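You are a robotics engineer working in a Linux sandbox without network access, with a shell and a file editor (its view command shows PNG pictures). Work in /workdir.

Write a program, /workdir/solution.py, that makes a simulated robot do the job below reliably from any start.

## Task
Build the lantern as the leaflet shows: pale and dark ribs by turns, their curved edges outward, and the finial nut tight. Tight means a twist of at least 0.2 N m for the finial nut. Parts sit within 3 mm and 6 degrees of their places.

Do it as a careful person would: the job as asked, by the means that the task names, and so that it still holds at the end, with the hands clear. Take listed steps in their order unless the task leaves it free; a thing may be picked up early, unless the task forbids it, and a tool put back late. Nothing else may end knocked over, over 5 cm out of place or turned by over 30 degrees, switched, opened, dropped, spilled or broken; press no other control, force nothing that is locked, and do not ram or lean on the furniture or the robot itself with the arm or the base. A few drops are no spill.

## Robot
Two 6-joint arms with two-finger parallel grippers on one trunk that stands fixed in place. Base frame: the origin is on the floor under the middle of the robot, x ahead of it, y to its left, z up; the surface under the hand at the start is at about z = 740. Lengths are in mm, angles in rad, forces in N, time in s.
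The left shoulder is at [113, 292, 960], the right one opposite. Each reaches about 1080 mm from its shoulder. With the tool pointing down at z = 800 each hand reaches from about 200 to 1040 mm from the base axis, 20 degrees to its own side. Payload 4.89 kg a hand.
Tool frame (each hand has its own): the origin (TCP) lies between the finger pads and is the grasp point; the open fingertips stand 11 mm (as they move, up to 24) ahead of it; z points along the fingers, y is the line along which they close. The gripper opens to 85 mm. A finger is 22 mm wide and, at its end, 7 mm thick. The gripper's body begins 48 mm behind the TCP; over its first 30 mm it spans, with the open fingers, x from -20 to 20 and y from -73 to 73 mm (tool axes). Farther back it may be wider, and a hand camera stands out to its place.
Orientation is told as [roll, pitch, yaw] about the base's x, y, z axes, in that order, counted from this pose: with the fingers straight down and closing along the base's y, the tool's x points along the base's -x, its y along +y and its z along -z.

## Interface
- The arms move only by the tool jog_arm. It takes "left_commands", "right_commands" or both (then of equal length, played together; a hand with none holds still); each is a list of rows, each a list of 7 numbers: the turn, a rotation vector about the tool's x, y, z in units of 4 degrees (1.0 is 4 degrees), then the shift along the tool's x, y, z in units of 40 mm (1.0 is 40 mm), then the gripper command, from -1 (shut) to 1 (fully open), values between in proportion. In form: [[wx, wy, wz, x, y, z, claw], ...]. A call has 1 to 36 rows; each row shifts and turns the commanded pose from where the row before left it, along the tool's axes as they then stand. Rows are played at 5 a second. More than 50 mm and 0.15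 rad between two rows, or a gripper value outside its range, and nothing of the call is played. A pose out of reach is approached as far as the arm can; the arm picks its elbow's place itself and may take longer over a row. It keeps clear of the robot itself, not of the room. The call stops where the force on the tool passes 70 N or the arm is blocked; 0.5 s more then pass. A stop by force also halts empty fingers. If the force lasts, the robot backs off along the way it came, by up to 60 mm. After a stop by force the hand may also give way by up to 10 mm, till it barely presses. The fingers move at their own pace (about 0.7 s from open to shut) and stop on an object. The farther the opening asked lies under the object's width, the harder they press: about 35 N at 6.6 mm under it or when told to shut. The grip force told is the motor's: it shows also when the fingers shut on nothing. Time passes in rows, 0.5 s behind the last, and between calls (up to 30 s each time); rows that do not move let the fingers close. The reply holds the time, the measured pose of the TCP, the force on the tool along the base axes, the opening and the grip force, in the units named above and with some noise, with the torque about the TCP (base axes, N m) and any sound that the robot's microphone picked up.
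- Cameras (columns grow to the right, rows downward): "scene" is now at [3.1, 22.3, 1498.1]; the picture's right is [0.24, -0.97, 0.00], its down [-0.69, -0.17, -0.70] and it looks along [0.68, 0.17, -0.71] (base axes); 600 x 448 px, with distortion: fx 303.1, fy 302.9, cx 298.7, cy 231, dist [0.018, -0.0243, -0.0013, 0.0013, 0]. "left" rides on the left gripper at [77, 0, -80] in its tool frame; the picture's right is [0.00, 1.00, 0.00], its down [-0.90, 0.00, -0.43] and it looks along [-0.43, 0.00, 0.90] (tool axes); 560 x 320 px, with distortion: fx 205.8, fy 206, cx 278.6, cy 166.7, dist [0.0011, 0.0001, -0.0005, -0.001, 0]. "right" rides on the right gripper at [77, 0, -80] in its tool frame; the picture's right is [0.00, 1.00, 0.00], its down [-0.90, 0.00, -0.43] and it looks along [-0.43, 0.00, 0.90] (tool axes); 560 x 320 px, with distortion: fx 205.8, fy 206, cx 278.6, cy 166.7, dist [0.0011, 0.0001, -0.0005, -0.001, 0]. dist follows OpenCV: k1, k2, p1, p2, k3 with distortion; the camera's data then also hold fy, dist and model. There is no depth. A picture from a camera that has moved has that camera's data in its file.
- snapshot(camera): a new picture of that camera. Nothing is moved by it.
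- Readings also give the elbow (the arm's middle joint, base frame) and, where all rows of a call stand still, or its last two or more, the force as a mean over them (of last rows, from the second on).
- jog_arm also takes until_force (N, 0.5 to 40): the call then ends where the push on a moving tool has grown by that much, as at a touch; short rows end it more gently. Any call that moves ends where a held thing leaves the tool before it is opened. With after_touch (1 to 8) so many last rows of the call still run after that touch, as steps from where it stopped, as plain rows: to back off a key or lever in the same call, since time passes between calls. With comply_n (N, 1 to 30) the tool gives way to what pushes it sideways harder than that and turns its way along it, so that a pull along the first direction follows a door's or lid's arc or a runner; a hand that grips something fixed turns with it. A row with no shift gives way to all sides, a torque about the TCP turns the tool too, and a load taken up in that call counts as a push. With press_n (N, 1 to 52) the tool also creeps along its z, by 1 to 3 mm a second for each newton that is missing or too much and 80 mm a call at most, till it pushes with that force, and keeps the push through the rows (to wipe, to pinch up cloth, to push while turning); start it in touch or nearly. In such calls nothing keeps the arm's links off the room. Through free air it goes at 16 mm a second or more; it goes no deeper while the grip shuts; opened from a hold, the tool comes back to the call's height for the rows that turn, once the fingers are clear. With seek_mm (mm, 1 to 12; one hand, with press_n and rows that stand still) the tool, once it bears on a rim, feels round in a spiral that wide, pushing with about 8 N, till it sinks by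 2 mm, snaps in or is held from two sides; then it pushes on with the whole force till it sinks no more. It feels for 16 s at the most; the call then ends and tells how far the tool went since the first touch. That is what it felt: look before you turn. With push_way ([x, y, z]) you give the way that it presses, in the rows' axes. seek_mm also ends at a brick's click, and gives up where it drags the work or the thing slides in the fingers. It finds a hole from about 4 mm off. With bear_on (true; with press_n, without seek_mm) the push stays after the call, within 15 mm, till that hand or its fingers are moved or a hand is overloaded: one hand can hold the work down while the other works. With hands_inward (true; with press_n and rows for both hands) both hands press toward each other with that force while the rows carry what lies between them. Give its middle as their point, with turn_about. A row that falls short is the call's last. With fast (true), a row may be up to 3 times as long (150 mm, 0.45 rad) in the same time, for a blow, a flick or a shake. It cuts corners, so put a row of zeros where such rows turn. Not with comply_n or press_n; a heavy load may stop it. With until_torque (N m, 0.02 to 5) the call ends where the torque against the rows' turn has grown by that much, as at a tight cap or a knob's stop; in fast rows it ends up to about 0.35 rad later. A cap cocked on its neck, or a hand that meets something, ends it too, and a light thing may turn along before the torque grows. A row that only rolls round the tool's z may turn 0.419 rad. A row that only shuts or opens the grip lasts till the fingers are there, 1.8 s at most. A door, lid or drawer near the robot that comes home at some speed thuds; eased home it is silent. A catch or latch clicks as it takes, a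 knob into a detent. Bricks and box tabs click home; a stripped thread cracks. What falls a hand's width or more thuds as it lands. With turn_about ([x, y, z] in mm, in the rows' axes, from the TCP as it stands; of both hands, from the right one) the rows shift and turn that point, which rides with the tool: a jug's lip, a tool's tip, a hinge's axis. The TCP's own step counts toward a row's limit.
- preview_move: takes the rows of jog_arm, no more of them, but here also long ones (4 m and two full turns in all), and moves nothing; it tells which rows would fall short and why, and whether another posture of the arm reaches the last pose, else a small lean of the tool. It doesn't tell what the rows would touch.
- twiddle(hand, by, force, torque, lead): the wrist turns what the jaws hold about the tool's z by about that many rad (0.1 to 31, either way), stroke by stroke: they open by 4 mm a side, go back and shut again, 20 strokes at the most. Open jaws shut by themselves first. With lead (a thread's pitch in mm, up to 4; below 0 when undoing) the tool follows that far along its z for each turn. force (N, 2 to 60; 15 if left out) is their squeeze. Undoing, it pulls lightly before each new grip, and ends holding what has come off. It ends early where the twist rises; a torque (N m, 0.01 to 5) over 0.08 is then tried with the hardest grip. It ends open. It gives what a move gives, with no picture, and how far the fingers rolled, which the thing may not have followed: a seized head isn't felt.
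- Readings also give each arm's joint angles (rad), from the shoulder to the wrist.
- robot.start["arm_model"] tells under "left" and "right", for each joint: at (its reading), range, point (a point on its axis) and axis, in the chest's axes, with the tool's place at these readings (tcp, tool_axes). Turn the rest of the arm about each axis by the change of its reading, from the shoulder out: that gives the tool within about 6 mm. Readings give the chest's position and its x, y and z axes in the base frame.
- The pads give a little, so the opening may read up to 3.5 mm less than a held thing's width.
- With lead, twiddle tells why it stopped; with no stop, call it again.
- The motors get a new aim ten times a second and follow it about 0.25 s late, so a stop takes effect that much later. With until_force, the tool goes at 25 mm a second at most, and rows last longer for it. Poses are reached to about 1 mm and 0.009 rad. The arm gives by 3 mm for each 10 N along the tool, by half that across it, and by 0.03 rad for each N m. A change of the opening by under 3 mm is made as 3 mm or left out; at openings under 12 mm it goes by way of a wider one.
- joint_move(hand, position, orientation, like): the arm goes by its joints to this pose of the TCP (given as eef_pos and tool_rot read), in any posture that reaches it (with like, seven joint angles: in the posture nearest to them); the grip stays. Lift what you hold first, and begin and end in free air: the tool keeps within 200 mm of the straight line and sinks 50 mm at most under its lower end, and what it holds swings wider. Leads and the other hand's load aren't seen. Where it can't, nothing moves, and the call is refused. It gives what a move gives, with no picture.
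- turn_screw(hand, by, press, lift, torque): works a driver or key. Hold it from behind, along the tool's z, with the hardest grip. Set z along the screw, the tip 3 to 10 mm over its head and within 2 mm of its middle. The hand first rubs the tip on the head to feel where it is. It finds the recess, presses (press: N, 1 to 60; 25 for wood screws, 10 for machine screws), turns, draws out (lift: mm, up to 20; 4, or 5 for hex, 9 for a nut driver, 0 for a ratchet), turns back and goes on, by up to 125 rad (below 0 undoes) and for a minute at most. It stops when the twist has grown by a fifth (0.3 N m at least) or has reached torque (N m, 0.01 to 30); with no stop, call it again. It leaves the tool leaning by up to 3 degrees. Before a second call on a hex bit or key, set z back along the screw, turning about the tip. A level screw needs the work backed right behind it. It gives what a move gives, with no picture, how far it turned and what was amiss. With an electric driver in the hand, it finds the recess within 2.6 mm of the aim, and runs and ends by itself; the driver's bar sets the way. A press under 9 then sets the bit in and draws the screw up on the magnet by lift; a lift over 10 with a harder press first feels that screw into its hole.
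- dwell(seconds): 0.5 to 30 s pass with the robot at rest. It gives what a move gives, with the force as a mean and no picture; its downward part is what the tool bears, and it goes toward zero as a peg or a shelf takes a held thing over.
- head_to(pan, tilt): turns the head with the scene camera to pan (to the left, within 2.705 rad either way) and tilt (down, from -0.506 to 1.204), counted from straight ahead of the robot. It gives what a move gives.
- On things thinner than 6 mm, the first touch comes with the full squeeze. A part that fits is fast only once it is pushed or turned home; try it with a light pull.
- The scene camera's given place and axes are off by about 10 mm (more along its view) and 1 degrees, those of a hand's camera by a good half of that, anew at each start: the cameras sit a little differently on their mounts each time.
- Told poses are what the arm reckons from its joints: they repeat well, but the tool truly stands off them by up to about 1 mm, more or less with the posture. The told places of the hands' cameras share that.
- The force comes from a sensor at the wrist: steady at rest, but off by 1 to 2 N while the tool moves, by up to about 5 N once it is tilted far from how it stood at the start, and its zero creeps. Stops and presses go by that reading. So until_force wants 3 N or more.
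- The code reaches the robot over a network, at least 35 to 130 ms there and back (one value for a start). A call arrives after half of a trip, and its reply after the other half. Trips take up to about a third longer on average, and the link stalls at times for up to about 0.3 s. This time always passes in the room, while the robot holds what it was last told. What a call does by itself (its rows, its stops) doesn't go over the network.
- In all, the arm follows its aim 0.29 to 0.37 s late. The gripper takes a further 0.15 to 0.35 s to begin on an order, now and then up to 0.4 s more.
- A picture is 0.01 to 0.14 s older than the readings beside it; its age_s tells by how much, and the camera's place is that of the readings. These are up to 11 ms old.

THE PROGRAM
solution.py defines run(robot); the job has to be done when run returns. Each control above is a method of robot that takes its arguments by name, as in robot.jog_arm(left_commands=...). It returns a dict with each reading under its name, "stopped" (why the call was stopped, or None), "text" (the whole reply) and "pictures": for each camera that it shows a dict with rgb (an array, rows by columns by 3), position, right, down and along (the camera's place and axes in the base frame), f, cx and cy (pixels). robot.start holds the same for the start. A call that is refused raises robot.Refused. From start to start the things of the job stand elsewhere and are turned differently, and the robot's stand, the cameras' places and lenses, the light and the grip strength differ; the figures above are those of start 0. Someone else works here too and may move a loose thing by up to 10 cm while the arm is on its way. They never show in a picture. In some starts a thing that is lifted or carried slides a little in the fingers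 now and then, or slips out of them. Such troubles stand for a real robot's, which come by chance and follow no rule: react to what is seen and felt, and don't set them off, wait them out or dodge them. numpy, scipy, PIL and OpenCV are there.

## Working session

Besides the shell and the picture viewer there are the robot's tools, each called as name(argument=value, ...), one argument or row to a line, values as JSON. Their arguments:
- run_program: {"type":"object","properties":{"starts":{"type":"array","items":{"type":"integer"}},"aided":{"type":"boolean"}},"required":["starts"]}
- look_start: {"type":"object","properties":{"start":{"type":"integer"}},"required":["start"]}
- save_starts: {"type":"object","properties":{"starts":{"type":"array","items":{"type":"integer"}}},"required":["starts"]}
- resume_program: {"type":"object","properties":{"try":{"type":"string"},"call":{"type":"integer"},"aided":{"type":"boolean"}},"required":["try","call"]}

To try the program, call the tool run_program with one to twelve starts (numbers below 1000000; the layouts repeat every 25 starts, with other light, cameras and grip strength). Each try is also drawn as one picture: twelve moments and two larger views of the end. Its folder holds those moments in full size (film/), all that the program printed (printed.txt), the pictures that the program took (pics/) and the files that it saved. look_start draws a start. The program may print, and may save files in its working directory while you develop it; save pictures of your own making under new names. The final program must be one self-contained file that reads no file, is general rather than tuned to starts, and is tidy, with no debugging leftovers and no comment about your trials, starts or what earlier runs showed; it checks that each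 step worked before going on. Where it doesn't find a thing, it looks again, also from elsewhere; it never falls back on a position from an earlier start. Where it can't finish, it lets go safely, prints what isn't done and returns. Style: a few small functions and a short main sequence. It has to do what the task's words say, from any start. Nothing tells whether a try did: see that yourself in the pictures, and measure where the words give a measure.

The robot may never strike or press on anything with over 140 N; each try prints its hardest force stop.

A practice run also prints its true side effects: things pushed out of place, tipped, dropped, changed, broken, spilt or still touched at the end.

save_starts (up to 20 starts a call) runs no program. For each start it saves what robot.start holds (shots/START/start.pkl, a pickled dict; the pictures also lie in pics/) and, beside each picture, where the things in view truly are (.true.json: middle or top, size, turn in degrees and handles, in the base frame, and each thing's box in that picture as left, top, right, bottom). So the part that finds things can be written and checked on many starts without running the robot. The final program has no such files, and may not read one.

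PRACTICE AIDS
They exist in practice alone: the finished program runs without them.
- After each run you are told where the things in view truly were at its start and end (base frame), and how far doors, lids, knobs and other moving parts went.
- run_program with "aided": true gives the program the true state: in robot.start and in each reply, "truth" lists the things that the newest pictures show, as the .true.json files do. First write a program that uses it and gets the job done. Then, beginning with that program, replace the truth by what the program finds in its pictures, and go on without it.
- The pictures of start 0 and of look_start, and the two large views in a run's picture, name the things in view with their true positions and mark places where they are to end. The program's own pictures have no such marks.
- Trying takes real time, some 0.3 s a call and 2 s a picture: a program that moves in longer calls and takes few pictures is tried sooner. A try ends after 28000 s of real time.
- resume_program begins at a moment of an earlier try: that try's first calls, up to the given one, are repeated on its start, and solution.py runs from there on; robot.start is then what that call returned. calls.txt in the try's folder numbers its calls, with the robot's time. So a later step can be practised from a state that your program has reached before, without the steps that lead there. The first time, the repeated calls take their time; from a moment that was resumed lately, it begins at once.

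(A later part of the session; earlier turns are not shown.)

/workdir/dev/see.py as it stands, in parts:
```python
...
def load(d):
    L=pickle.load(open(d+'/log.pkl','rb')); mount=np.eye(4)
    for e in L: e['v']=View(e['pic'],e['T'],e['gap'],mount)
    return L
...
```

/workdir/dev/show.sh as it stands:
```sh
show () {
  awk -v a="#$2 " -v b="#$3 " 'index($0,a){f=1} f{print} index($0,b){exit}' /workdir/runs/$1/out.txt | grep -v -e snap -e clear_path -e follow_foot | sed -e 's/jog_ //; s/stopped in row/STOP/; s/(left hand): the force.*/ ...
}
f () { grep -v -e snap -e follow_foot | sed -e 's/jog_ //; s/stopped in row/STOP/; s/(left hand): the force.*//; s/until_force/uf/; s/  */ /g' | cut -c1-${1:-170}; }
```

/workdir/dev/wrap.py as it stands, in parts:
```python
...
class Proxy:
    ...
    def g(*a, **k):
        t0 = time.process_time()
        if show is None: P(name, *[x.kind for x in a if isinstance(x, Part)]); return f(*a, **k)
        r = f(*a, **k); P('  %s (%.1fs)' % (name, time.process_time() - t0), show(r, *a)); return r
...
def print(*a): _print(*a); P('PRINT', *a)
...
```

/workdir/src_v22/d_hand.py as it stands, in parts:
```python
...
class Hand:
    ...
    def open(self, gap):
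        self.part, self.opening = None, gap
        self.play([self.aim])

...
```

View /workdir/v/a.png

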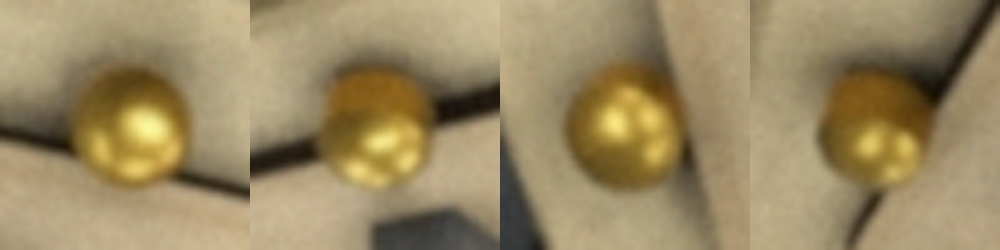

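run_program(
  starts=[369,370,371,372,373,374,375,376,377,378,379,380],
  aided=true,
)

```text
start 369: the program ran to its end; ended at 828 s after 324 calls; force stops 0; side effects: none; picture: runs/025_start369/film.png
truly, at the start (base frame, mm): battery puck middle [881.0, 356.0, 758.0], turned 145.0 degrees; lamp ring middle [628.0, 233.0, 756.0], turned 106.0 degrees; tube shade middle [891.0, 171.0, 794.0], turned -148.0 degrees; pale rib middle [879.0, 505.0, 813.0], turned 45.0 degrees; dark rib middle [549.0, 104.0, 813.0], turned -135.0 degrees; pale rib middle [584.0, 68.0, 813.0], turned -135.0 degrees; dark rib middle [915.0, 469.0, 813.0], turned 45.0 degrees; pale rib middle [985.0, 398.0, 813.0], turned 45.0 degrees; dark rib middle [514.0, 139.0, 813.0], turned -135.0 degrees; pale rib middle [620.0, 33.0, 813.0], turned -135.0 degrees; dark rib middle [950.0, 434.0, 813.0], turned 45.0 degrees; slotted crown middle [741.0, 69.0, 760.0], turned -49.0 degrees; lantern roof middle [988.0, 326.0, 761.0], turned -147.0 degrees; finial nut middle [534.0, 226.0, 762.0], turned -19.0 degrees; address label middle [525.0, -108.0, 815.0], turned -135.0 degrees; label feeder middle [559.0, -142.0, 777.0], turned -135.0 degrees
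truly, at the end (base frame, mm): tube shade middle [728.0, 289.0, 825.0], turned -123.0 degrees; pale rib middle [729.0, 344.0, 823.0], turned 90.0 degrees; dark rib middle [691.0, 252.0, 823.0], turned -135.0 degrees; pale rib middle [728.0, 236.0, 823.0], turned -90.0 degrees; dark rib middle [766.0, 252.0, 823.0], turned -45.0 degrees; pale rib middle [782.0, 290.0, 823.0], turned 0.0 degrees; dark rib middle [691.0, 328.0, 823.0], turned 135.0 degrees; pale rib middle [675.0, 290.0, 823.0], turned -180.0 degrees; dark rib middle [766.0, 328.0, 823.0], turned 45.0 degrees; slotted crown middle [729.0, 290.0, 886.0], turned -45.0 degrees; lantern roof middle [728.0, 290.0, 907.0], turned 166.0 degrees; finial nut middle [728.0, 290.0, 930.0], turned -51.0 degrees; lantern foot middle [728.0, 290.0, 840.0], turned -135.0 degrees; lantern kit board middle [753.0, 265.0, 753.0], turned -135.0 degrees; address label middle [525.0, -108.0, 815.0], turned -135.0 degrees; label feeder middle [559.0, -142.0, 777.0], turned -135.0 degrees
The lantern is built and its nut is tight.
t 828.0 calls 324

start 370: the program ran to its end; ended at 809 s after 305 calls; force stops 0; side effects: none; picture: runs/025_start370/film.png
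truly, at the start (base frame, mm): battery puck middle [827.0, 525.0, 758.0], turned -98.0 degrees; lamp ring middle [531.0, 253.0, 753.0], turned 5.0 degrees; tube shade middle [922.0, 332.0, 799.0], turned -52.0 degrees; pale rib middle [879.0, 505.0, 813.0], turned 45.0 degrees; dark rib middle [549.0, 104.0, 813.0], turned -135.0 degrees; pale rib middle [584.0, 68.0, 813.0], turned -135.0 degrees; dark rib middle [915.0, 469.0, 813.0], turned 45.0 degrees; pale rib middle [985.0, 398.0, 813.0], turned 45.0 degrees; dark rib middle [514.0, 139.0, 813.0], turned -135.0 degrees; pale rib middle [620.0, 33.0, 813.0], turned -135.0 degrees; dark rib middle [950.0, 434.0, 813.0], turned 45.0 degrees; slotted crown middle [706.0, -9.0, 758.0], turned 49.0 degrees; lantern roof middle [975.0, 273.0, 758.0], turned 137.0 degrees; finial nut middle [583.0, 165.0, 762.0], turned -135.0 degrees; address label middle [525.0, -108.0, 815.0], turned -135.0 degrees; label feeder middle [559.0, -142.0, 777.0], turned -135.0 degrees
truly, at the end (base frame, mm): tube shade middle [728.0, 290.0, 825.0], turned -66.0 degrees; pale rib middle [728.0, 343.0, 823.0], turned 90.0 degrees; dark rib middle [690.0, 252.0, 823.0], turned -135.0 degrees; pale rib middle [728.0, 236.0, 823.0], turned -90.0 degrees; dark rib middle [766.0, 252.0, 823.0], turned -45.0 degrees; dark rib middle [690.0, 328.0, 823.0], turned 135.0 degrees; pale rib middle [675.0, 290.0, 823.0], turned -180.0 degrees; dark rib middle [766.0, 328.0, 823.0], turned 45.0 degrees; slotted crown middle [728.0, 290.0, 886.0], turned 90.0 degrees; lantern roof middle [728.0, 290.0, 907.0], turned 162.0 degrees; finial nut middle [728.0, 290.0, 930.0], turned -149.0 degrees; lantern foot middle [728.0, 290.0, 840.0],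 turned -135.0 degrees; lantern kit board middle [753.0, 265.0, 753.0], turned -135.0 degrees; address label middle [525.0, -108.0, 815.0], turned -135.0 degrees; label feeder middle [559.0, -142.0, 777.0], turned -135.0 degrees
The lantern is built and its nut is tight.
t 809.2 calls 305

start 371: the program ran to its end; ended at 860 s after 305 calls; force stops 0; side effects: none; picture: runs/025_start371/film.png
truly, at the start (base frame, mm): battery puck middle [892.0, 595.0, 758.0], turned -63.0 degrees; lamp ring middle [443.0, 157.0, 755.0], turned 107.0 degrees; tube shade middle [1017.0, 247.0, 789.0], turned -56.0 degrees; pale rib middle [879.0, 505.0, 813.0], turned 45.0 degrees; dark rib middle [549.0, 104.0, 813.0], turned -135.0 degrees; pale rib middle [584.0, 68.0, 813.0], turned -135.0 degrees; dark rib middle [915.0, 469.0, 813.0], turned 45.0 degrees; pale rib middle [985.0, 398.0, 813.0], turned 45.0 degrees; dark rib middle [514.0, 139.0, 813.0], turned -135.0 degrees; pale rib middle [620.0, 33.0, 813.0], turned -135.0 degrees; dark rib middle [950.0, 434.0, 813.0], turned 45.0 degrees; slotted crown middle [709.0, 133.0, 760.0], turned -135.0 degrees; lantern roof middle [819.0, 222.0, 761.0], turned 143.0 degrees; finial nut middle [613.0, 265.0, 762.0], turned 24.0 degrees; address label middle [525.0, -108.0, 815.0], turned -135.0 degrees; label feeder middle [559.0, -142.0, 777.0], turned -135.0 degrees
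truly, at the end (base frame, mm): tube shade middle [726.0, 290.0, 825.0], turned -73.0 degrees; pale rib middle [728.0, 344.0, 823.0], turned 90.0 degrees; dark rib middle [690.0, 253.0, 823.0], turned -135.0 degrees; pale rib middle [728.0, 237.0, 823.0], turned -90.0 degrees; dark rib middle [766.0, 253.0, 823.0], turned -45.0 degrees; pale rib middle [781.0, 290.0, 823.0], turned 0.0 degrees; dark rib middle [690.0, 328.0, 823.0], turned 135.0 degrees; pale rib middle [674.0, 290.0, 823.0], turned -180.0 degrees; slotted crown middle [728.0, 291.0, 886.0], turned -135.0 degrees; lantern roof middle [728.0, 290.0, 907.0], turned 14.0 degrees; finial nut middle [728.0, 291.0, 930.0], turned 44.0 degrees; lantern foot middle [728.0, 291.0, 840.0], turned -135.0 degrees; lantern kit board middle [753.0, 265.0, 753.0], turned -135.0 degrees; address label middle [525.0, -108.0, 815.0], turned -135.0 degrees; label feeder middle [559.0, -142.0, 777.0], turned -135.0 degrees
The lantern is built and its nut is tight.
t 859.7 calls 305

start 372: the program ran to its end; ended at 1003 s after 376 calls; force stops 0; side effects: none; picture: runs/025_start372/film.png
truly, at the start (base frame, mm): battery puck middle [887.0, 426.0, 758.0], turned -49.0 degrees; lamp ring middle [635.0, 297.0, 756.0], turned 81.0 degrees; tube shade middle [846.0, 257.0, 799.0], turned 172.0 degrees; pale rib middle [879.0, 575.0, 813.0], turned 45.0 degrees; dark rib middle [549.0, 174.0, 813.0], turned -135.0 degrees; pale rib middle [584.0, 139.0, 813.0], turned -135.0 degrees; dark rib middle [915.0, 540.0, 813.0], turned 45.0 degrees; pale rib middle [985.0, 469.0, 813.0], turned 45.0 degrees; dark rib middle [514.0, 210.0, 813.0], turned -135.0 degrees; pale rib middle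 [620.0, 104.0, 813.0], turned -135.0 degrees; dark rib middle [950.0, 505.0, 813.0], turned 45.0 degrees; slotted crown middle [691.0, 182.0, 760.0], turned 48.0 degrees; lantern roof middle [1038.0, 398.0, 757.0], turned 29.0 degrees; finial nut middle [552.0, 244.0, 762.0], turned -113.0 degrees; address label middle [525.0, -37.0, 815.0], turned -135.0 degrees; label feeder middle [559.0, -71.0, 777.0], turned -135.0 degrees
truly, at the end (base frame, mm): tube shade middle [726.0, 360.0, 825.0], turned -163.0 degrees; pale rib middle [727.0, 414.0, 823.0], turned 91.0 degrees; dark rib middle [690.0, 322.0, 823.0], turned -134.0 degrees; pale rib middle [728.0, 307.0, 823.0], turned -89.0 degrees; dark rib middle [766.0, 323.0, 823.0], turned -44.0 degrees; dark rib middle [690.0, 398.0, 823.0], turned 136.0 degrees; pale rib middle [674.0, 360.0, 823.0], turned -179.0 degrees; slotted crown middle [728.0, 360.0, 886.0], turned 46.0 degrees; lantern roof middle [728.0, 360.0, 907.0], turned -103.0 degrees; finial nut middle [728.0, 360.0, 930.0], turned 154.0 degrees; lantern foot middle [728.0, 360.0, 840.0], turned -135.0 degrees; lantern kit board middle [753.0, 336.0, 753.0], turned -135.0 degrees
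The roof: it isn't where it was seen.
The roof: it slipped out of the fingers.
The roof: jog_arm was refused: row 25 steps farther than a row can; nothing moved.
The nut: it slipped out of the fingers.
The lantern is built and its nut is tight.
t 1002.7 calls 376

start 373: the program ran to its end; ended at 850 s after 323 calls; force stops 0; side effects: none; picture: runs/025_start373/film.png
truly, at the start (base frame, mm): battery puck middle [827.0, 436.0, 758.0], turned -64.0 degrees; lamp ring middle [487.0, 252.0, 756.0], turned 56.0 degrees; tube shade middle [880.0, 293.0, 799.0], turned -12.0 degrees; pale rib middle [879.0, 575.0, 813.0], turned 45.0 degrees; dark rib middle [549.0, 174.0, 813.0], turned -135.0 degrees; pale rib middle [584.0, 139.0, 813.0], turned -135.0 degrees; dark rib middle [915.0, 540.0, 813.0], turned 45.0 degrees; pale rib middle [985.0, 469.0, 813.0], turned 45.0 degrees; dark rib middle [514.0, 210.0, 813.0], turned -135.0 degrees; pale rib middle [620.0, 104.0, 813.0], turned -135.0 degrees; dark rib middle [950.0, 505.0, 813.0], turned 45.0 degrees; slotted crown middle [783.0, 150.0, 758.0], turned 174.0 degrees; lantern roof middle [1034.0, 423.0, 761.0], turned -54.0 degrees; finial nut middle [614.0, 284.0, 762.0], turned -75.0 degrees; address label middle [525.0, -37.0, 815.0], turned -135.0 degrees; label feeder middle [559.0, -71.0, 777.0], turned -135.0 degrees
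truly, at the end (base frame, mm): tube shade middle [727.0, 361.0, 825.0], turned -7.0 degrees; pale rib middle [727.0, 414.0, 823.0], turned 91.0 degrees; dark rib middle [692.0, 322.0, 823.0], turned -134.0 degrees; pale rib middle [729.0, 307.0, 823.0], turned -89.0 degrees; dark rib middle [767.0, 323.0, 823.0], turned -44.0 degrees; dark rib middle [690.0, 397.0, 823.0], turned 136.0 degrees; pale rib middle [675.0, 359.0, 823.0], turned -179.0 degrees; dark rib middle [765.0, 399.0, 823.0], turned 46.0 degrees; slotted crown middle [729.0, 360.0, 886.0], turned -134.0 degrees; lantern roof middle [728.0, 360.0, 907.0], turned -55.0 degrees; finial nut middle [728.0, 360.0, 930.0], turned -92.0 degrees; lantern foot middle [728.0, 360.0, 840.0], turned -134.0 degrees; lantern kit board middle [753.0, 336.0, 753.0], turned -135.0 degrees
The lantern is built and its nut is tight.
t 850.0 calls 323

start 374: the program ran to its end; ended at 893 s after 328 calls; force stops 0; side effects: none; picture: runs/025_start374/film.png
truly, at the start (base frame, mm): battery puck middle [851.0, 371.0, 758.0], turned 86.0 degrees; lamp ring middle [565.0, 262.0, 756.0], turned -121.0 degrees; tube shade middle [948.0, 335.0, 799.0], turned 124.0 degrees; pale rib middle [879.0, 505.0, 813.0], turned 45.0 degrees; dark rib middle [549.0, 104.0, 813.0], turned -135.0 degrees; pale rib middle [584.0, 68.0, 813.0], turned -135.0 degrees; dark rib middle [915.0, 469.0, 813.0], turned 45.0 degrees; pale rib middle [985.0, 398.0, 813.0], turned 45.0 degrees; dark rib middle [514.0, 139.0, 813.0], turned -135.0 degrees; pale rib middle [620.0, 33.0, 813.0], turned -135.0 degrees; dark rib middle [950.0, 434.0, 813.0], turned 45.0 degrees; slotted crown middle [768.0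, 78.0, 760.0], turned -52.0 degrees; lantern roof middle [1063.0, 390.0, 761.0], turned 22.0 degrees; finial nut middle [575.0, 172.0, 762.0], turned -151.0 degrees; address label middle [525.0, -108.0, 815.0], turned -135.0 degrees; label feeder middle [559.0, -142.0, 777.0], turned -135.0 degrees
truly, at the end (base frame, mm): tube shade middle [727.0, 291.0, 825.0], turned 122.0 degrees; pale rib middle [728.0, 344.0, 823.0], turned 90.0 degrees; dark rib middle [691.0, 252.0, 823.0], turned -135.0 degrees; pale rib middle [728.0, 237.0, 823.0], turned -90.0 degrees; dark rib middle [766.0, 253.0, 823.0], turned -45.0 degrees; pale rib middle [782.0, 290.0, 823.0], turned 0.0 degrees; dark rib middle [690.0, 328.0, 823.0], turned 135.0 degrees; pale rib middle [675.0, 290.0, 823.0], turned 180.0 degrees; dark rib middle [766.0, 328.0, 823.0], turned 46.0 degrees; slotted crown middle [728.0, 290.0, 886.0], turned -45.0 degrees; lantern roof middle [728.0, 290.0, 907.0], turned 20.0 degrees; finial nut middle [728.0, 291.0, 930.0], turned -172.0 degrees; lantern foot middle [728.0, 291.0, 840.0], turned -135.0 degrees; lantern kit board middle [753.0, 265.0, 753.0], turned -135.0 degrees; address label middle [525.0, -108.0, 815.0], turned -135.0 degrees; label feeder middle [559.0, -142.0, 777.0], turned -135.0 degrees
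The crown: it slipped out of the fingers.
The lantern is built and its nut is tight.
t 892.7 calls 328

start 375: the program ran to its end; ended at 933 s after 314 calls; force stops 0; side effects: none; picture: runs/025_start375/film.png
truly, at the start (base frame, mm): battery puck middle [802.0, 482.0, 758.0], turned 50.0 degrees; lamp ring middle [581.0, 283.0, 756.0], turned -13.0 degrees; tube shade middle [960.0, 216.0, 789.0], turned 27.0 degrees; pale rib middle [879.0, 505.0, 813.0], turned 45.0 degrees; dark rib middle [549.0, 104.0, 813.0], turned -135.0 degrees; pale rib middle [584.0, 68.0, 813.0], turned -135.0 degrees; dark rib middle [915.0, 469.0, 813.0], turned 45.0 degrees; pale rib middle [985.0, 398.0, 813.0], turned 45.0 degrees; dark rib middle [514.0, 139.0, 813.0], turned -135.0 degrees; pale rib middle [620.0, 33.0, 813.0], turned -135.0 degrees; dark rib middle [950.0, 434.0, 813.0], turned 45.0 degrees; slotted crown middle [709.0, 133.0, 760.0], turned -135.0 degrees; lantern roof middle [874.0, 166.0, 758.0], turned 84.0 degrees; finial nut middle [616.0, 227.0, 762.0], turned -40.0 degrees; address label middle [525.0, -108.0, 815.0], turned -135.0 degrees; label feeder middle [559.0, -142.0, 777.0], turned -135.0 degrees
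truly, at the end (base frame, mm): tube shade middle [729.0, 290.0, 825.0], turned 64.0 degrees; pale rib middle [728.0, 343.0, 823.0], turned 90.0 degrees; dark rib middle [690.0, 252.0, 823.0], turned -135.0 degrees; pale rib middle [728.0, 237.0, 823.0], turned -90.0 degrees; dark rib middle [766.0, 252.0, 823.0], turned -45.0 degrees; pale rib middle [782.0, 290.0, 823.0], turned 0.0 degrees; dark rib middle [691.0, 328.0, 823.0], turned 135.0 degrees; pale rib middle [675.0, 290.0, 823.0], turned 180.0 degrees; dark rib middle [766.0, 328.0, 823.0], turned 45.0 degrees; slotted crown middle [728.0, 290.0, 886.0], turned -135.0 degrees; lantern roof middle [728.0, 290.0, 907.0], turned 130.0 degrees; finial nut middle [728.0, 290.0, 930.0], turned -161.0 degrees; lantern foot middle [728.0, 290.0, 840.0], turned -135.0 degrees; lantern kit board middle [753.0, 265.0, 753.0], turned -135.0 degrees; address label middle [525.0, -108.0, 815.0], turned -135.0 degrees; label feeder middle [559.0, -142.0, 777.0], turned -135.0 degrees
The lantern is built and its nut is tight.
t 932.5 calls 314

start 376: the program ran to its end; ended at 824 s after 326 calls; force stops 0; side effects: none; picture: runs/025_start376/film.png
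truly, at the start (base frame, mm): battery puck middle [850.0, 434.0, 758.0], turned 33.0 degrees; lamp ring middle [631.0, 222.0, 756.0], turned 99.0 degrees; tube shade middle [957.0, 310.0, 799.0], turned 108.0 degrees; pale rib middle [879.0, 505.0, 813.0], turned 45.0 degrees; dark rib middle [549.0, 104.0, 813.0], turned -135.0 degrees; pale rib middle [584.0, 68.0, 813.0], turned -135.0 degrees; dark rib middle [915.0, 469.0, 813.0], turned 45.0 degrees; pale rib middle [985.0, 398.0, 813.0], turned 45.0 degrees; dark rib middle [514.0, 139.0, 813.0], turned -135.0 degrees; pale rib middle [620.0, 33.0, 813.0], turned -135.0 degrees; dark rib middle [950.0, 434.0, 813.0], turned 45.0 degrees; slotted crown middle [760.0, 76.0, 760.0], turned 116.0 degrees; lantern roof middle [889.0, 221.0, 761.0], turned -95.0 degrees; finial nut middle [483.0, 212.0, 754.0], turned -33.0 degrees; address label middle [525.0, -108.0, 815.0], turned -135.0 degrees; label feeder middle [559.0, -142.0, 777.0], turned -135.0 degrees
truly, at the end (base frame, mm): tube shade middle [727.0, 290.0, 825.0], turned 84.0 degrees; pale rib middle [728.0, 343.0, 823.0], turned 90.0 degrees; dark rib middle [690.0, 252.0, 823.0], turned -135.0 degrees; pale rib middle [728.0, 236.0, 823.0], turned -90.0 degrees; dark rib middle [766.0, 252.0, 823.0], turned -45.0 degrees; dark rib middle [690.0, 328.0, 823.0], turned 135.0 degrees; pale rib middle [675.0, 290.0, 823.0], turned -180.0 degrees; dark rib middle [766.0, 328.0, 823.0], turned 45.0 degrees; slotted crown middle [728.0, 290.0, 886.0], turned 135.0 degrees; lantern roof middle [728.0, 290.0, 907.0], turned -111.0 degrees; finial nut middle [728.0, 290.0, 930.0], turned -33.0 degrees; lantern foot middle [728.0, 290.0, 840.0],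 turned -135.0 degrees; lantern kit board middle [753.0, 265.0, 753.0], turned -135.0 degrees; address label middle [525.0, -108.0, 815.0], turned -135.0 degrees; label feeder middle [559.0, -142.0, 777.0], turned -135.0 degrees
The lantern is built and its nut is tight.
t 823.6 calls 326

start 377: the program ran to its end; ended at 1817 s after 454 calls; force stops 0; side effects: none; picture: runs/025_start377/film.png
truly, at the start (base frame, mm): battery puck middle [826.0, 383.0, 758.0], turned 94.0 degrees; lamp ring middle [438.0, 103.0, 756.0], turned -138.0 degrees; tube shade middle [1050.0, 264.0, 769.0], turned 47.0 degrees; pale rib middle [879.0, 505.0, 813.0], turned 45.0 degrees; dark rib middle [549.0, 104.0, 813.0], turned -135.0 degrees; pale rib middle [584.0, 68.0, 813.0], turned -135.0 degrees; dark rib middle [915.0, 469.0, 813.0], turned 45.0 degrees; pale rib middle [985.0, 398.0, 813.0], turned 45.0 degrees; dark rib middle [514.0, 139.0, 813.0], turned -135.0 degrees; pale rib middle [620.0, 33.0, 813.0], turned -135.0 degrees; dark rib middle [950.0, 434.0, 813.0], turned 45.0 degrees; slotted crown middle [823.0, 133.0, 760.0], turned -144.0 degrees; lantern roof middle [917.0, 221.0, 759.0], turned -59.0 degrees; finial nut middle [592.0, 288.0, 762.0], turned 39.0 degrees; address label middle [525.0, -108.0, 815.0], turned -135.0 degrees; label feeder middle [559.0, -142.0, 777.0], turned -135.0 degrees
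truly, at the end (base frame, mm): tube shade middle [726.0, 291.0, 825.0], turned 153.0 degrees; pale rib middle [728.0, 344.0, 823.0], turned 90.0 degrees; dark rib middle [689.0, 253.0, 823.0], turned -135.0 degrees; pale rib middle [727.0, 237.0, 823.0], turned -90.0 degrees; dark rib middle [765.0, 252.0, 823.0], turned -45.0 degrees; dark rib middle [690.0, 328.0, 823.0], turned 135.0 degrees; pale rib middle [674.0, 290.0, 823.0], turned 180.0 degrees; dark rib middle [766.0, 328.0, 823.0], turned 45.0 degrees; slotted crown middle [727.0, 290.0, 886.0], turned -90.0 degrees; lantern roof middle [727.0, 290.0, 907.0], turned -28.0 degrees; finial nut middle [728.0, 290.0, 930.0], turned -34.0 degrees; lantern foot middle [728.0, 290.0, 840.0], turned -135.0 degrees; lantern kit board middle [753.0, 265.0, 753.0], turned -135.0 degrees; lantern leaflet middle [983.0, -20.0, 873.0], turned -135.0 degrees; address label middle [525.0, -108.0, 815.0], turned -135.0 degrees; label feeder middle [559.0, -142.0, 777.0], turned -135.0 degrees
The crown: it slipped out of the fingers.
The nut: it doesn't draw tight.
The nut: it slipped out of the fingers.
 g
    if show is None: P(name, *[x.kind for x in a if isinstance(x, Part)]); return f(*a, **k)
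                                                                                  ~^^^^^^^^^
  File "solution.py", line 1510, in tighten
    hand.call("twiddle", hand=hand.side, by=31, force=15, torque=NUT_TWIST, lead=THREAD_PITCH)
    ~~~~~~~~~^^^^^^^^^^^^^^^^^^^^^^^^^^^^^^^^^^^^^^^^^^^^^^^^^^^^^^^^^^^^^^^^^^^^^^^^^^^^^^^^^
  File "solution.py", line 1134, in call
    reply = getattr(self.robot, control)(**arguments)
  File "solution.py", line 1675, in call
    if r['t'] > 1800: raise RuntimeError('dev time cap')
                      ^^^^^^^^^^^^^^^^^^^^^^^^^^^^^^^^^^
RuntimeError: dev time cap

t 1816.8 calls 454

start 378: the program ran to its end; ended at 1043 s after 392 calls; force stops 0; side effects: none; picture: runs/025_start378/film.png
truly, at the start (base frame, mm): battery puck middle [894.0, 368.0, 758.0], turned 136.0 degrees; lamp ring middle [620.0, 151.0, 756.0], turned 149.0 degrees; tube shade middle [935.0, 303.0, 799.0], turned -140.0 degrees; pale rib middle [879.0, 505.0, 813.0], turned 45.0 degrees; dark rib middle [549.0, 104.0, 813.0], turned -135.0 degrees; pale rib middle [584.0, 68.0, 813.0], turned -135.0 degrees; dark rib middle [915.0, 469.0, 813.0], turned 45.0 degrees; pale rib middle [985.0, 398.0, 813.0], turned 45.0 degrees; dark rib middle [514.0, 139.0, 813.0], turned -135.0 degrees; pale rib middle [620.0, 33.0, 813.0], turned -135.0 degrees; dark rib middle [950.0, 434.0, 813.0], turned 45.0 degrees; slotted crown middle [752.0, 80.0, 760.0], turned 117.0 degrees; lantern roof middle [919.0, 179.0, 751.0], turned -108.0 degrees; finial nut middle [540.0, 271.0, 752.0], turned 169.0 degrees; address label middle [525.0, -108.0, 815.0], turned -135.0 degrees; label feeder middle [559.0, -142.0, 777.0], turned -135.0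 degrees
truly, at the end (base frame, mm): tube shade middle [729.0, 289.0, 825.0], turned -137.0 degrees; pale rib middle [727.0, 343.0, 823.0], turned 91.0 degrees; dark rib middle [691.0, 251.0, 823.0], turned -134.0 degrees; pale rib middle [674.0, 288.0, 823.0], turned -179.0 degrees; dark rib middle [767.0, 252.0, 823.0], turned -44.0 degrees; dark rib middle [689.0, 326.0, 823.0], turned 136.0 degrees; pale rib middle [729.0, 236.0, 823.0], turned -89.0 degrees; slotted crown middle [728.0, 289.0, 886.0], turned 136.0 degrees; lantern roof middle [728.0, 289.0, 907.0], turned -76.0 degrees; finial nut middle [728.0, 289.0, 930.0], turned -177.0 degrees; lantern foot middle [728.0, 289.0, 840.0], turned -134.0 degrees; lantern kit board middle [753.0, 265.0, 753.0], turned -135.0 degrees; address label middle [525.0, -108.0, 815.0], turned -135.0 degrees; label feeder middle [559.0, -142.0, 777.0], turned -135.0 degrees
The pale rib: it slipped out of the fingers.
The lantern is built and its nut is tight.
t 1043.1 calls 392

start 379: the program ran to its end; ended at 968 s after 376 calls; force stops 0; side effects: none; picture: runs/025_start379/film.png
truly, at the start (base frame, mm): battery puck middle [863.0, 423.0, 758.0], turned 130.0 degrees; lamp ring middle [612.0, 338.0, 752.0], turned 178.0 degrees; tube shade middle [931.0, 349.0, 799.0], turned -21.0 degrees; pale rib middle [879.0, 505.0, 813.0], turned 45.0 degrees; dark rib middle [549.0, 104.0, 813.0], turned -135.0 degrees; pale rib middle [584.0, 68.0, 813.0], turned -135.0 degrees; dark rib middle [915.0, 469.0, 813.0], turned 45.0 degrees; pale rib middle [985.0, 398.0, 813.0], turned 45.0 degrees; dark rib middle [514.0, 139.0, 813.0], turned -135.0 degrees; pale rib middle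 [620.0, 33.0, 813.0], turned -135.0 degrees; dark rib middle [950.0, 434.0, 813.0], turned 45.0 degrees; slotted crown middle [771.0, 42.0, 757.0], turned -56.0 degrees; lantern roof middle [893.0, 178.0, 757.0], turned 57.0 degrees; finial nut middle [525.0, 220.0, 762.0], turned 104.0 degrees; address label middle [525.0, -108.0, 815.0], turned -135.0 degrees; label feeder middle [559.0, -142.0, 777.0], turned -135.0 degrees
truly, at the end (base frame, mm): tube shade middle [727.0, 291.0, 825.0], turned -47.0 degrees; pale rib middle [727.0, 344.0, 823.0], turned 91.0 degrees; dark rib middle [691.0, 252.0, 823.0], turned -134.0 degrees; pale rib middle [674.0, 290.0, 823.0], turned -179.0 degrees; dark rib middle [766.0, 253.0, 823.0], turned -44.0 degrees; dark rib middle [689.0, 328.0, 823.0], turned 135.0 degrees; pale rib middle [728.0, 237.0, 823.0], turned -89.0 degrees; slotted crown middle [728.0, 291.0, 886.0], turned 1.0 degrees; lantern roof middle [727.0, 290.0, 907.0], turned 109.0 degrees; finial nut middle [728.0, 291.0, 930.0], turned 83.0 degrees; lantern foot middle [728.0, 291.0, 840.0], turned -134.0 degrees; lantern kit board middle [753.0, 265.0, 753.0], turned -135.0 degrees; address label middle [525.0, -108.0, 815.0], turned -135.0 degrees; label feeder middle [559.0, -142.0, 777.0], turned -135.0 degrees
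The pale rib: it slipped out of the fingers.
The nut: it isn't where it was seen.
The lantern is built and its nut is tight.
t 967.9 calls 376

start 380: the program ran to its end; ended at 864 s after 322 calls; force stops 0; side effects: none; picture: runs/025_start380/film.png
truly, at the start (base frame, mm): battery puck middle [851.0, 414.0, 758.0], turned -25.0 degrees; lamp ring middle [576.0, 309.0, 752.0], turned 19.0 degrees; tube shade middle [853.0, 247.0, 799.0], turned -159.0 degrees; pale rib middle [915.0, 540.0, 813.0], turned 45.0 degrees; dark rib middle [584.0, 139.0, 813.0], turned -135.0 degrees; pale rib middle [620.0, 104.0, 813.0], turned -135.0 degrees; dark rib middle [950.0, 505.0, 813.0], turned 45.0 degrees; pale rib middle [1021.0, 434.0, 813.0], turned 45.0 degrees; dark rib middle [549.0, 174.0, 813.0], turned -135.0 degrees; pale rib middle [655.0, 68.0, 813.0], turned -135.0 degrees; dark rib middle [985.0, 469.0, 813.0], turned 45.0 degrees; slotted crown middle [744.0, 168.0, 760.0], turned -135.0 degrees; lantern roof middle [1068.0, 366.0, 758.0], turned -34.0 degrees; finial nut middle [651.0, 250.0, 762.0], turned 35.0 degrees; address label middle [561.0, -73.0, 815.0], turned -135.0 degrees; label feeder middle [595.0, -107.0, 777.0], turned -135.0 degrees
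truly, at the end (base frame, mm): tube shade middle [763.0, 326.0, 825.0], turned -164.0 degrees; pale rib middle [764.0, 379.0, 823.0], turned 89.0 degrees; dark rib middle [726.0, 287.0, 823.0], turned -135.0 degrees; pale rib middle [764.0, 271.0, 823.0], turned -90.0 degrees; dark rib middle [802.0, 287.0, 823.0], turned -45.0 degrees; pale rib middle [817.0, 325.0, 823.0], turned 0.0 degrees; dark rib middle [726.0, 363.0, 823.0], turned 135.0 degrees; pale rib middle [710.0, 325.0, 823.0], turned -180.0 degrees; dark rib middle [802.0, 363.0, 823.0], turned 45.0 degrees; slotted crown middle [764.0, 325.0, 886.0], turned -135.0 degrees; lantern roof middle [764.0, 325.0, 907.0], turned -18.0 degrees; finial nut middle [764.0, 325.0, 930.0], turned 23.0 degrees; lantern foot middle [764.0, 325.0, 840.0], turned -135.0 degrees; lantern kit board middle [788.0, 301.0, 753.0], turned -135.0 degrees
The lantern is built and its nut is tight.
t 864.3 calls 322
```

```bash
cd /workdir && . dev/show.sh && awk '/mount nut/{f=1} f' runs/025_start377/out.txt | f 200 | grep -v clear_path | head -90
```

```text
mount nut
find nut
 #309 t=704 l 8 [579.5 285.3 927.8] F [-0.3 -0.3 0.4] gap 71.3 
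 #311 t=708 l 11 [507.6 205.2 891.5] F [0.2 0. 2. ] gap 71.3 
 recognise (0.0s) nut 0.72 [591.9 288.2 749. ] tilt 0.0 x 8 ERR [-0.1 0.2 -1. ] true tilt 0 yaw 39.0
 plan_seating (0.0s) None
 plan_seating (0.5s) lean 0 width 27 open 47 at [591.9 288.2 778.8] tilt 180.0 x -172
 plan_regrip (0.6s) lean 0 width 27 open 47 at [591.9 288.2 774.8] tilt 180.0 x 143
take nut
 #313 t=713 l 19 [591.7 288.4 834.8] F [-0.1 -1.3 0.2] gap 47.1 
 #314 t=714 l 1 [591.6 288.4 834.8] F [ 0. -1.1 -0.1] gap 47.1 
 shift_of (0.0s) nut 0.4 edges 0.66 ERR [-0.1 0.2 -1. ] true tilt 0 yaw 39.0
 #316 t=718 l 8 {'uf': 8} [591.5 288.9 775. ] F [-0.6 -0.7 0.5] gap 47.1 
 #317 t=720 l 1 [591.5 288.9 774.8] F [ 0.4 -0.7 0.6] gap 26.5 
 #318 t=722 l 4 {'uf': 20} [591.8 289.2 819.8] F [-0.1 -0.2 -1.1] gap 26.5 
put
 #319 t=725 l 8 [548.9 221.6 800.2] F [-0.2 -0.3 -0.7] gap 26.5 
 look_in_hand (0.0s) [549.1 221.5 775.4] tilt 0.2 x 45 ERR [-0.9 -0.4 0.4] true tilt 1 yaw 76.0
lower
 #321 t=727 l 7 {'uf': 6} [550.1 221.8 775.9] F [-0.2 -0.3 -0.5] gap 26.5 
 #322 t=728 l 1 [550.1 221.8 775.9] F [-0.1 -0.2 -0.7] gap 26.5 
 #323 t=729 l 1 [550.4 220.8 775.7] F [-0.3 -0.3 -0.3] gap 26.5 
 #324 t=730 l 2 {'uf': 6} [550.6 220.9 774.5] F [ 0.3 -0.1 0.6] gap 26.5 STOP 2 
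 #325 t=732 l 1 [549.7 220.9 774.8] F [ 0. -0.7 -0.1] gap 40.7 
 #326 t=735 l 4 {'uf': 15} [549.7 220.7 834.6] F [-0.5 -0.7 -0.2] gap 40.7 
find nut
 #327 t=737 l 4 [537.5 220.1 928.1] F [-0.1 -0.2 -0.9] gap 40.7 
 #329 t=740 l 10 [447.7 160.7 891.6] F [0.3 0.1 1.6] gap 40.7 
 recognise (0.1s) nut 0.73 [551.7 221.1 748.3] tilt 0.0 x 46 ERR [ 0.7 0.1 -1.7] true tilt 0 yaw 77.0
 plan_seating (0.6s) lean 0 width 27 open 47 at [551.7 221.1 778.2] tilt 180.0 x 166
take nut
 #331 t=744 l 13 [551.1 220.5 838.7] F [-0.5 -0.3 0.4] gap 40.7 
 #332 t=746 l 1 [551. 220.2 838.6] F [-0.5 -0.5 0.1] gap 46.7 
 shift_of (0.0s) nut 0.3 edges 0.68 ERR [ 0.7 0.1 -1.7] true tilt 0 yaw 77.0
 #334 t=749 l 8 {'uf': 8} [551.1 220.6 778.6] F [-0.1 -0.1 0.9] gap 46.7 
 #335 t=751 l 1 [551. 220.7 778.6] F [0.2 0. 1.2] gap 26.9 
 #336 t=754 l 4 {'uf': 20} [551.2 220.8 823.3] F [ 0. -0.5 -1. ] gap 26.9 
put
 #337 t=758 l 14 [726.7 289.3 985.3] F [-0.4 0. -0.1] gap 26.9 
 look_in_hand (0.0s) [726.6 289.4 955.5] tilt 0.2 x 45 ERR [-0.3 0.3 -1.5] true tilt 0 yaw 76.0
lower
 #339 t=760 l 6 {'uf': 6} [727.7 289.4 961.9] F [-0.3 -1.2 0. ] gap 26.9 
 #340 t=761 l 1 [727.4 290.5 961.5] F [-0.4 -1.1 -0.6] gap 26.9 
 #341 t=763 l 3 {'uf': 6} [727.6 290.4 954.2] F [-0.4 -0.4 0.9] gap 26.9 STOP 3 
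tighten
 #342 t=831 twid l 0 {'by': 31} [727.9 290.5 950.5] F [-0.4 -0.6 0.3] gap 41.2 fingers rolled: 18.151|strokes: 7
 #343 t=896 twid l 0 {'by': 31} [727.7 290.6 947.9] F [-0.1 -0.4 0.3] gap 41.2 fingers rolled: 15.708|strokes: 6
 #344 t=936 twid l 0 {'by': 31} [727.4 290.2 947.4] F [-0.2 -0.6 0.1] gap 41.2 fingers rolled: 4.765|strokes: 4|stopped: it turns too hard, or the strokes slip, at about 0.26 N m
 #345 t=1007 twid l 0 {'by': 31} [727.3 290.5 945.9] F [-0.6 -0.6 0. ] gap 40.5 fingers rolled: 16.406|strokes: 6
 #346 t=1062 twid l 0 {'by': 31} [728.2 291.2 945.7] F [-0.5 -0.6 0.2] gap 41.2 fingers rolled: 5.585|strokes: 6|stopped: it turns too hard, or the strokes slip, at about 0.26 N m
PRINT The nut: it doesn't draw tight.
recover nut
 #347 t=1064 l 1 [728.2 291.2 945.7] F [-0.5 -0.3 0.6] gap 41.2 
 #348 t=1067 l 5 {'uf': 15} [ 727.8 291.1 1005.7] F [-0.2 -0.8 -0.1] gap 41.2 
find nut
 #349 t=1068 l 4 [ 737.6 295.5 1099.4] F [-0.1 -0.5 0.1] gap 41.2 
 #351 t=1072 l 11 [ 758.1 404.2 1064.1] F [-0.8 0.4 -1.6] gap 41.2 
 recognise (0.1s) nut 0.72 [727.7 290.6 916.9] tilt 0.0 x -135 ERR [-0.3 0.6 -1.1] true tilt 0 yaw 48.0
 #353 t=1076 l 14 [ 642.9 373.7 1058.6] F [-0.5 1.3 -1.3] gap 41.2 
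 #355 t=1079 l 10 [ 714.2 292.8 1095.4] F [-0.4 0.4 -0.7] gap 41.2 
 recognise (0.1s) nut 0.75 [727.7 290.6 916.9] tilt 0.0 x -135 ERR [-0.3 0.6 -1.1] true tilt 0 yaw 48.0
 look_closer (0.6s) nut [727.7 290.6 916.9] tilt 0.0 x -135 ERR [-0.3 0.6 -1.1] true tilt 0 yaw 48.0
 plan_seating (0.0s) None
 plan_seating (0.6s) lean 0 width 27 open 47 at [727.7 290.6 946.8] tilt 180.0 x 45
 plan_regrip (3.6s) lean 0 width 27 open 47 at [727.7 290.6 946.8] tilt 180.0 x 180
take nut
 #357 t=1084 l 5 [ 726.5 290. 1007.3] F [-0.2 -0.6 0.5] gap 41.2 
 #358 t=1086 l 1 [ 726.5 290.1 1007.2] F [-0.4 -0.7 0.6] gap 47.1 
 shift_of (0.0s) nut 0.1 edges 0.66 ERR [-0.3 0.6 -1.1] true tilt 0 yaw 48.0
 #360 t=1089 l 8 {'uf': 8} [727.4 289.9 947. ] F [ 0. -0.9 0.5] gap 47.1 
 #361 t=1092 l 1 [727.3 290.1 947.2] F [ 0.1 -0.3 0.4] gap 26.9 
unscrew
 #362 t=1166 twid l 0 {'by': -31} [727.8 290.2 950.6] F [-0.5 -0.3 -0.1] gap 40.7 fingers rolled: -12.043|strokes: 8
 #363 t=1232 twid l 0 {'by': -31} [728. 290.2 953.7] F [-0.4 -0.3 0.5] gap 40.7 fingers rolled: -12.566|strokes: 5
 #364 t=1298 twid l 0 {'by': -31} [728.3 290.3 956.1] F [-0.6 -0.3 -0.1] gap 40.7 fingers rolled: -12.566|strokes: 5
 #365 t=1362 twid l 0 {'by': -31} [728.1 290.7 958.5] F [-0.2 -0.2 -0.1] gap 41.2 fingers rolled: -9.442|strokes: 6
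 #366 t=1363 l 1 [728. 290.6 958.6] F [-0.1 -0.4 -0.2] gap 26.9 
 #367 t=1366 l 4 {'uf': 20} [ 728.1 290.7 1003.1] F [-0.6 -0.7 -0.7] gap 26.9 
put
 #368 t=1372 l 32 [ 552.5 221. 1003.3] F [ 0.1 -0.6 0.4] gap 0.0 heard: thud|STOP 25 (left hand): the held thing left the tool; the commanded pose is now the meas
PRINT The nut: it slipped out of the fingers.
recover nut
 #369 t=1373 l 1 [ 552.5 221. 1003.3] F [ 0.2 -0.9 -0.2] gap 14.0 
 #370 t=1376 l 5 {'uf': 15} [ 552.2 221.1 1063.2] F [-0.7 -0.2 0.2] gap 14.0 
find nut
 #371 t=1379 l 5 [539.5 221.3 929.2] F [-0.4 -0.5 0.5] gap 14.0 
 #373 t=1382 l 10 [449.7 162.1 892.7] F [0.6 0.2 1.4] gap 14.0 
 recognise (0.2s) nut 0.55 [569.4 233.4 750. ] tilt 0.0 x -2 ERR [ 0.4 0.4 -0. ] true tilt 180 yaw 150.0
 #375 t=1386 l 15 [572.3 221.8 927.8] F [-0.6 -0.9 1. ] gap 14.0 
 #377 t=1389 l 10 [538.3 118.9 891.5] F [ 0.2 -0.7 2.9] gap 14.0 
```

```bash
cd /workdir && . dev/show.sh && grep -n -B12 -A6 REFUSED runs/025_start372/out.txt | f 170
```

```text
557- plan_seating (0.2s) lean 50 width 58 open 78 at [1115.3 423.8 763. ] tilt 130.0 x -18
558-take roof
559- clear_path (0.1s) [1071. 438. 802.]
560- #297 t=663 l 29 [1071. 437.2 801.5] F [ 0.2 -0.5 0.4] gap 14.1 
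561- #298 t=664 l 1 [1071. 437.2 801.5] F [ 0. -0.5 0.2] gap 78.8 
563- shift_of (0.0s) roof 0.7 edges 0.75 ERR [-0.1 0. 0.6] true tilt 0 yaw 10.0
564- #300 t=668 l 8 {'uf': 8} [1115. 423.5 762.8] F [ 0.1 -0.5 0.2] gap 78.8 
565- #301 t=670 l 1 [1115. 423.5 762.9] F [ 0. -0.7 0.5] gap 57.6 
566- #302 t=672 l 4 {'uf': 20} [1114.9 423.3 807.8] F [ 0.1 -0.8 -1. ] gap 57.6 
567-put
568- clear_path (0.4s) [1110. 424. 1003.] [ 732. 352. 1003.] [732. 352. 978.]
569: REFUSED jog_arm row 25 steps farther than a row can; nothing moved
570-PRINT The roof: jog_arm was refused: row 25 steps farther than a row can; nothing moved.
571-recover roof
572-set_down
573- #304 t=683 l 15 {'uf': 20} [1115.3 423.5 1029.4] F [-0.1 -0.7 -1. ] gap 57.6 
574- #305 t=689 l 25 [ 719.6 199.8 1029.4] F [ 2.7 -0.3 -1.7] gap 57.6 
575- #306 t=697 l 36 {'uf': 5} [719.9 200. 888.5] F [ 2.5 -0.5 -1.4] gap 57.6 
```

```bash
cd /workdir/dev && cat > y6.py <<'EOF'
import pickle,glob
for f in sorted(glob.glob('/workdir/runs/02[3-5]_*/log.pkl')):
    st,calls,ex=pickle.load(open(f,'rb')); row=[]
    for n,k,q in calls:
        if n=='twiddle' and k['by']>0:
            L=q['text'].split('\n'); g=lambda s:[l.split(': ',1)[1] for l in L if l.startswith(s)][0]
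            row.append('%s/%s z%.1f %s'%(g('fingers rolled'),g('strokes'),q['left_eef_pos'][2],(q['stopped'] or '')[-22:]))
    sq=max(q['left_finger_force'] for n,k,q in calls if isinstance(q,dict) and 'left_finger_force' in q)
    print(f.split('/')[3][-3:],'sq %.0f'%sq,' | '.join(row))
    if '377' in f: T=[q['text'] for n,k,q in calls if n=='twiddle'][2]
print(T)
EOF
python3 y6.py | cut -c1-210
```

```text
345 sq 32 
350 sq 28 18.326/7 z951.5  | 15.708/6 z949.3  | 4.032/4 z949.1 o the torque asked for
353 sq 24 18.151/7 z952.2  | 15.708/6 z949.1  | 4.032/4 z948.1 o the torque asked for
354 sq 34 
355 sq 33 18.5/7 z950.2  | 15.708/6 z948.2  | 3.805/4 z947.6 o the torque asked for
356 sq 44 18.326/7 z953.6  | 15.708/6 z951.7  | 4.032/4 z951.0 o the torque asked for
357 sq 26 18.151/7 z951.0  | 15.708/6 z948.9  | 4.032/4 z948.4 o the torque asked for
358 sq 44 
345 sq 31 18.326/7 z952.6  | 15.708/6 z950.6  | 3.997/4 z950.2 o the torque asked for
358 sq 44 18.326/7 z952.2  | 15.708/6 z949.2  | 4.014/4 z947.8 o the torque asked for
359 sq 35 
360 sq 21 18.151/7 z953.5  | 15.708/6 z950.6  | 4.52/4 z949.8 o the torque asked for
361 sq 26 
362 sq 34 18.326/7 z952.0  | 15.708/6 z949.4  | 3.944/5 z948.5 o the torque asked for
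363 sq 28 18.326/7 z949.3  | 15.708/6 z946.0  | 4.032/5 z945.7 o the torque asked for
364 sq 25 18.151/7 z951.6  | 15.708/6 z948.5  | 7.034/5 z948.0 o the torque asked for
365 sq 36 18.326/7 z953.1  | 15.708/6 z951.2  | 4.032/4 z950.7 o the torque asked for
366 sq 28 18.326/7 z952.2  | 15.708/6 z950.3  | 4.014/4 z949.6 o the torque asked for
367 sq 39 18.326/7 z955.4  | 15.708/6 z952.4  | 6.702/5 z950.7 o the torque asked for
368 sq 31 18.151/7 z950.4  | 15.708/6 z947.5  | 4.032/4 z947.5 o the torque asked for
369 sq 41 18.151/7 z951.4  | 15.708/6 z948.8  | 3.944/4 z949.0 o the torque asked for
370 sq 35 18.151/7 z950.5  | 15.708/6 z946.7  | 4.032/4 z946.3 o the torque asked for
371 sq 43 18.675/7 z949.8  | 15.708/6 z946.7  | 3.491/4 z946.4 o the torque asked for
372 sq 32 17.977/7 z952.0  | 15.708/6 z949.1  | 4.032/4 z948.3 o the torque asked for
373 sq 43 17.977/7 z953.4  | 15.708/6 z950.4  | 3.997/4 z949.8 o the torque asked for
374 sq 36 18.326/7 z950.9  | 15.708/6 z947.8  | 4.049/4 z947.1 o the torque asked for
375 sq 26 18.151/7 z951.8  | 15.708/6 z949.1  | 10.402/7 z947.6  | 6.336/9 z946.9 o the torque asked for
376 sq 43 18.326/7 z952.6  | 15.708/6 z950.1  | 3.979/4 z949.6 o the torque asked for
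377 sq 24 18.151/7 z950.5  | 15.708/6 z947.9  | 4.765/4 z947.4 lip, at about 0.26 N m | 16.406/6 z945.9  | 5.585/6 z945.7 lip, at about 0.26 N m | 18.326/7 z951.8  | 15.708/6 z949.8  | 11.764/6 z949.2  | 10.926
378 sq 30 18.151/7 z952.2  | 15.708/6 z949.5  | 4.084/4 z948.3 o the torque asked for
379 sq 41 18.151/7 z952.1  | 15.708/6 z949.6  | 4.067/4 z949.6 o the torque asked for
380 sq 37 18.326/7 z951.8  | 15.708/6 z949.5  | 3.997/4 z949.3 o the torque asked for
t: 936.1
left_eef_pos: [727.4, 290.2, 947.4]
left_tool_rot: [0.012, -0.004, -1.903]
left_contact_force: [-0.2, -0.6, 0.1]
left_mean force: [-0.31, -0.5, 0.21]
left_moment: [0.08, -0.01, -0.01]
left_finger_gap: 41.2
left_finger_force: 0.2
left_joint angles: [-0.009, 0.49, 0.0, 1.464, 1.963, 1.564, -1.911]
left_elbow: [259.9, 415.0, 1334.9]
right_eef_pos: [400.2, -400.1, 1099.6]
right_tool_rot: [-0.003, 0.0, 0.002]
right_contact_force: [0.1, -0.7, -0.2]
right_mean force: [-0.03, -0.58, -0.11]
right_moment: [0.04, 0.01, -0.01]
right_finger_gap: 85.1
right_finger_force: 0.0
right_joint angles: [-0.342, -0.433, 0.0, 2.014, 1.583, 1.574, -0.344]
right_elbow: [-105.9, -353.1, 1346.0]
chest position: [0.1, 0.0, 960.0]
chest axes: [[1.0, 0.0, 0.0], [0.0, 1.0, 0.0], [0.0, 0.0, 1.0]]
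head pan, tilt: [0.319, 0.822]
fingers rolled: 4.765
strokes: 4
stopped: it turns too hard, or the strokes slip, at about 0.26 N m
```

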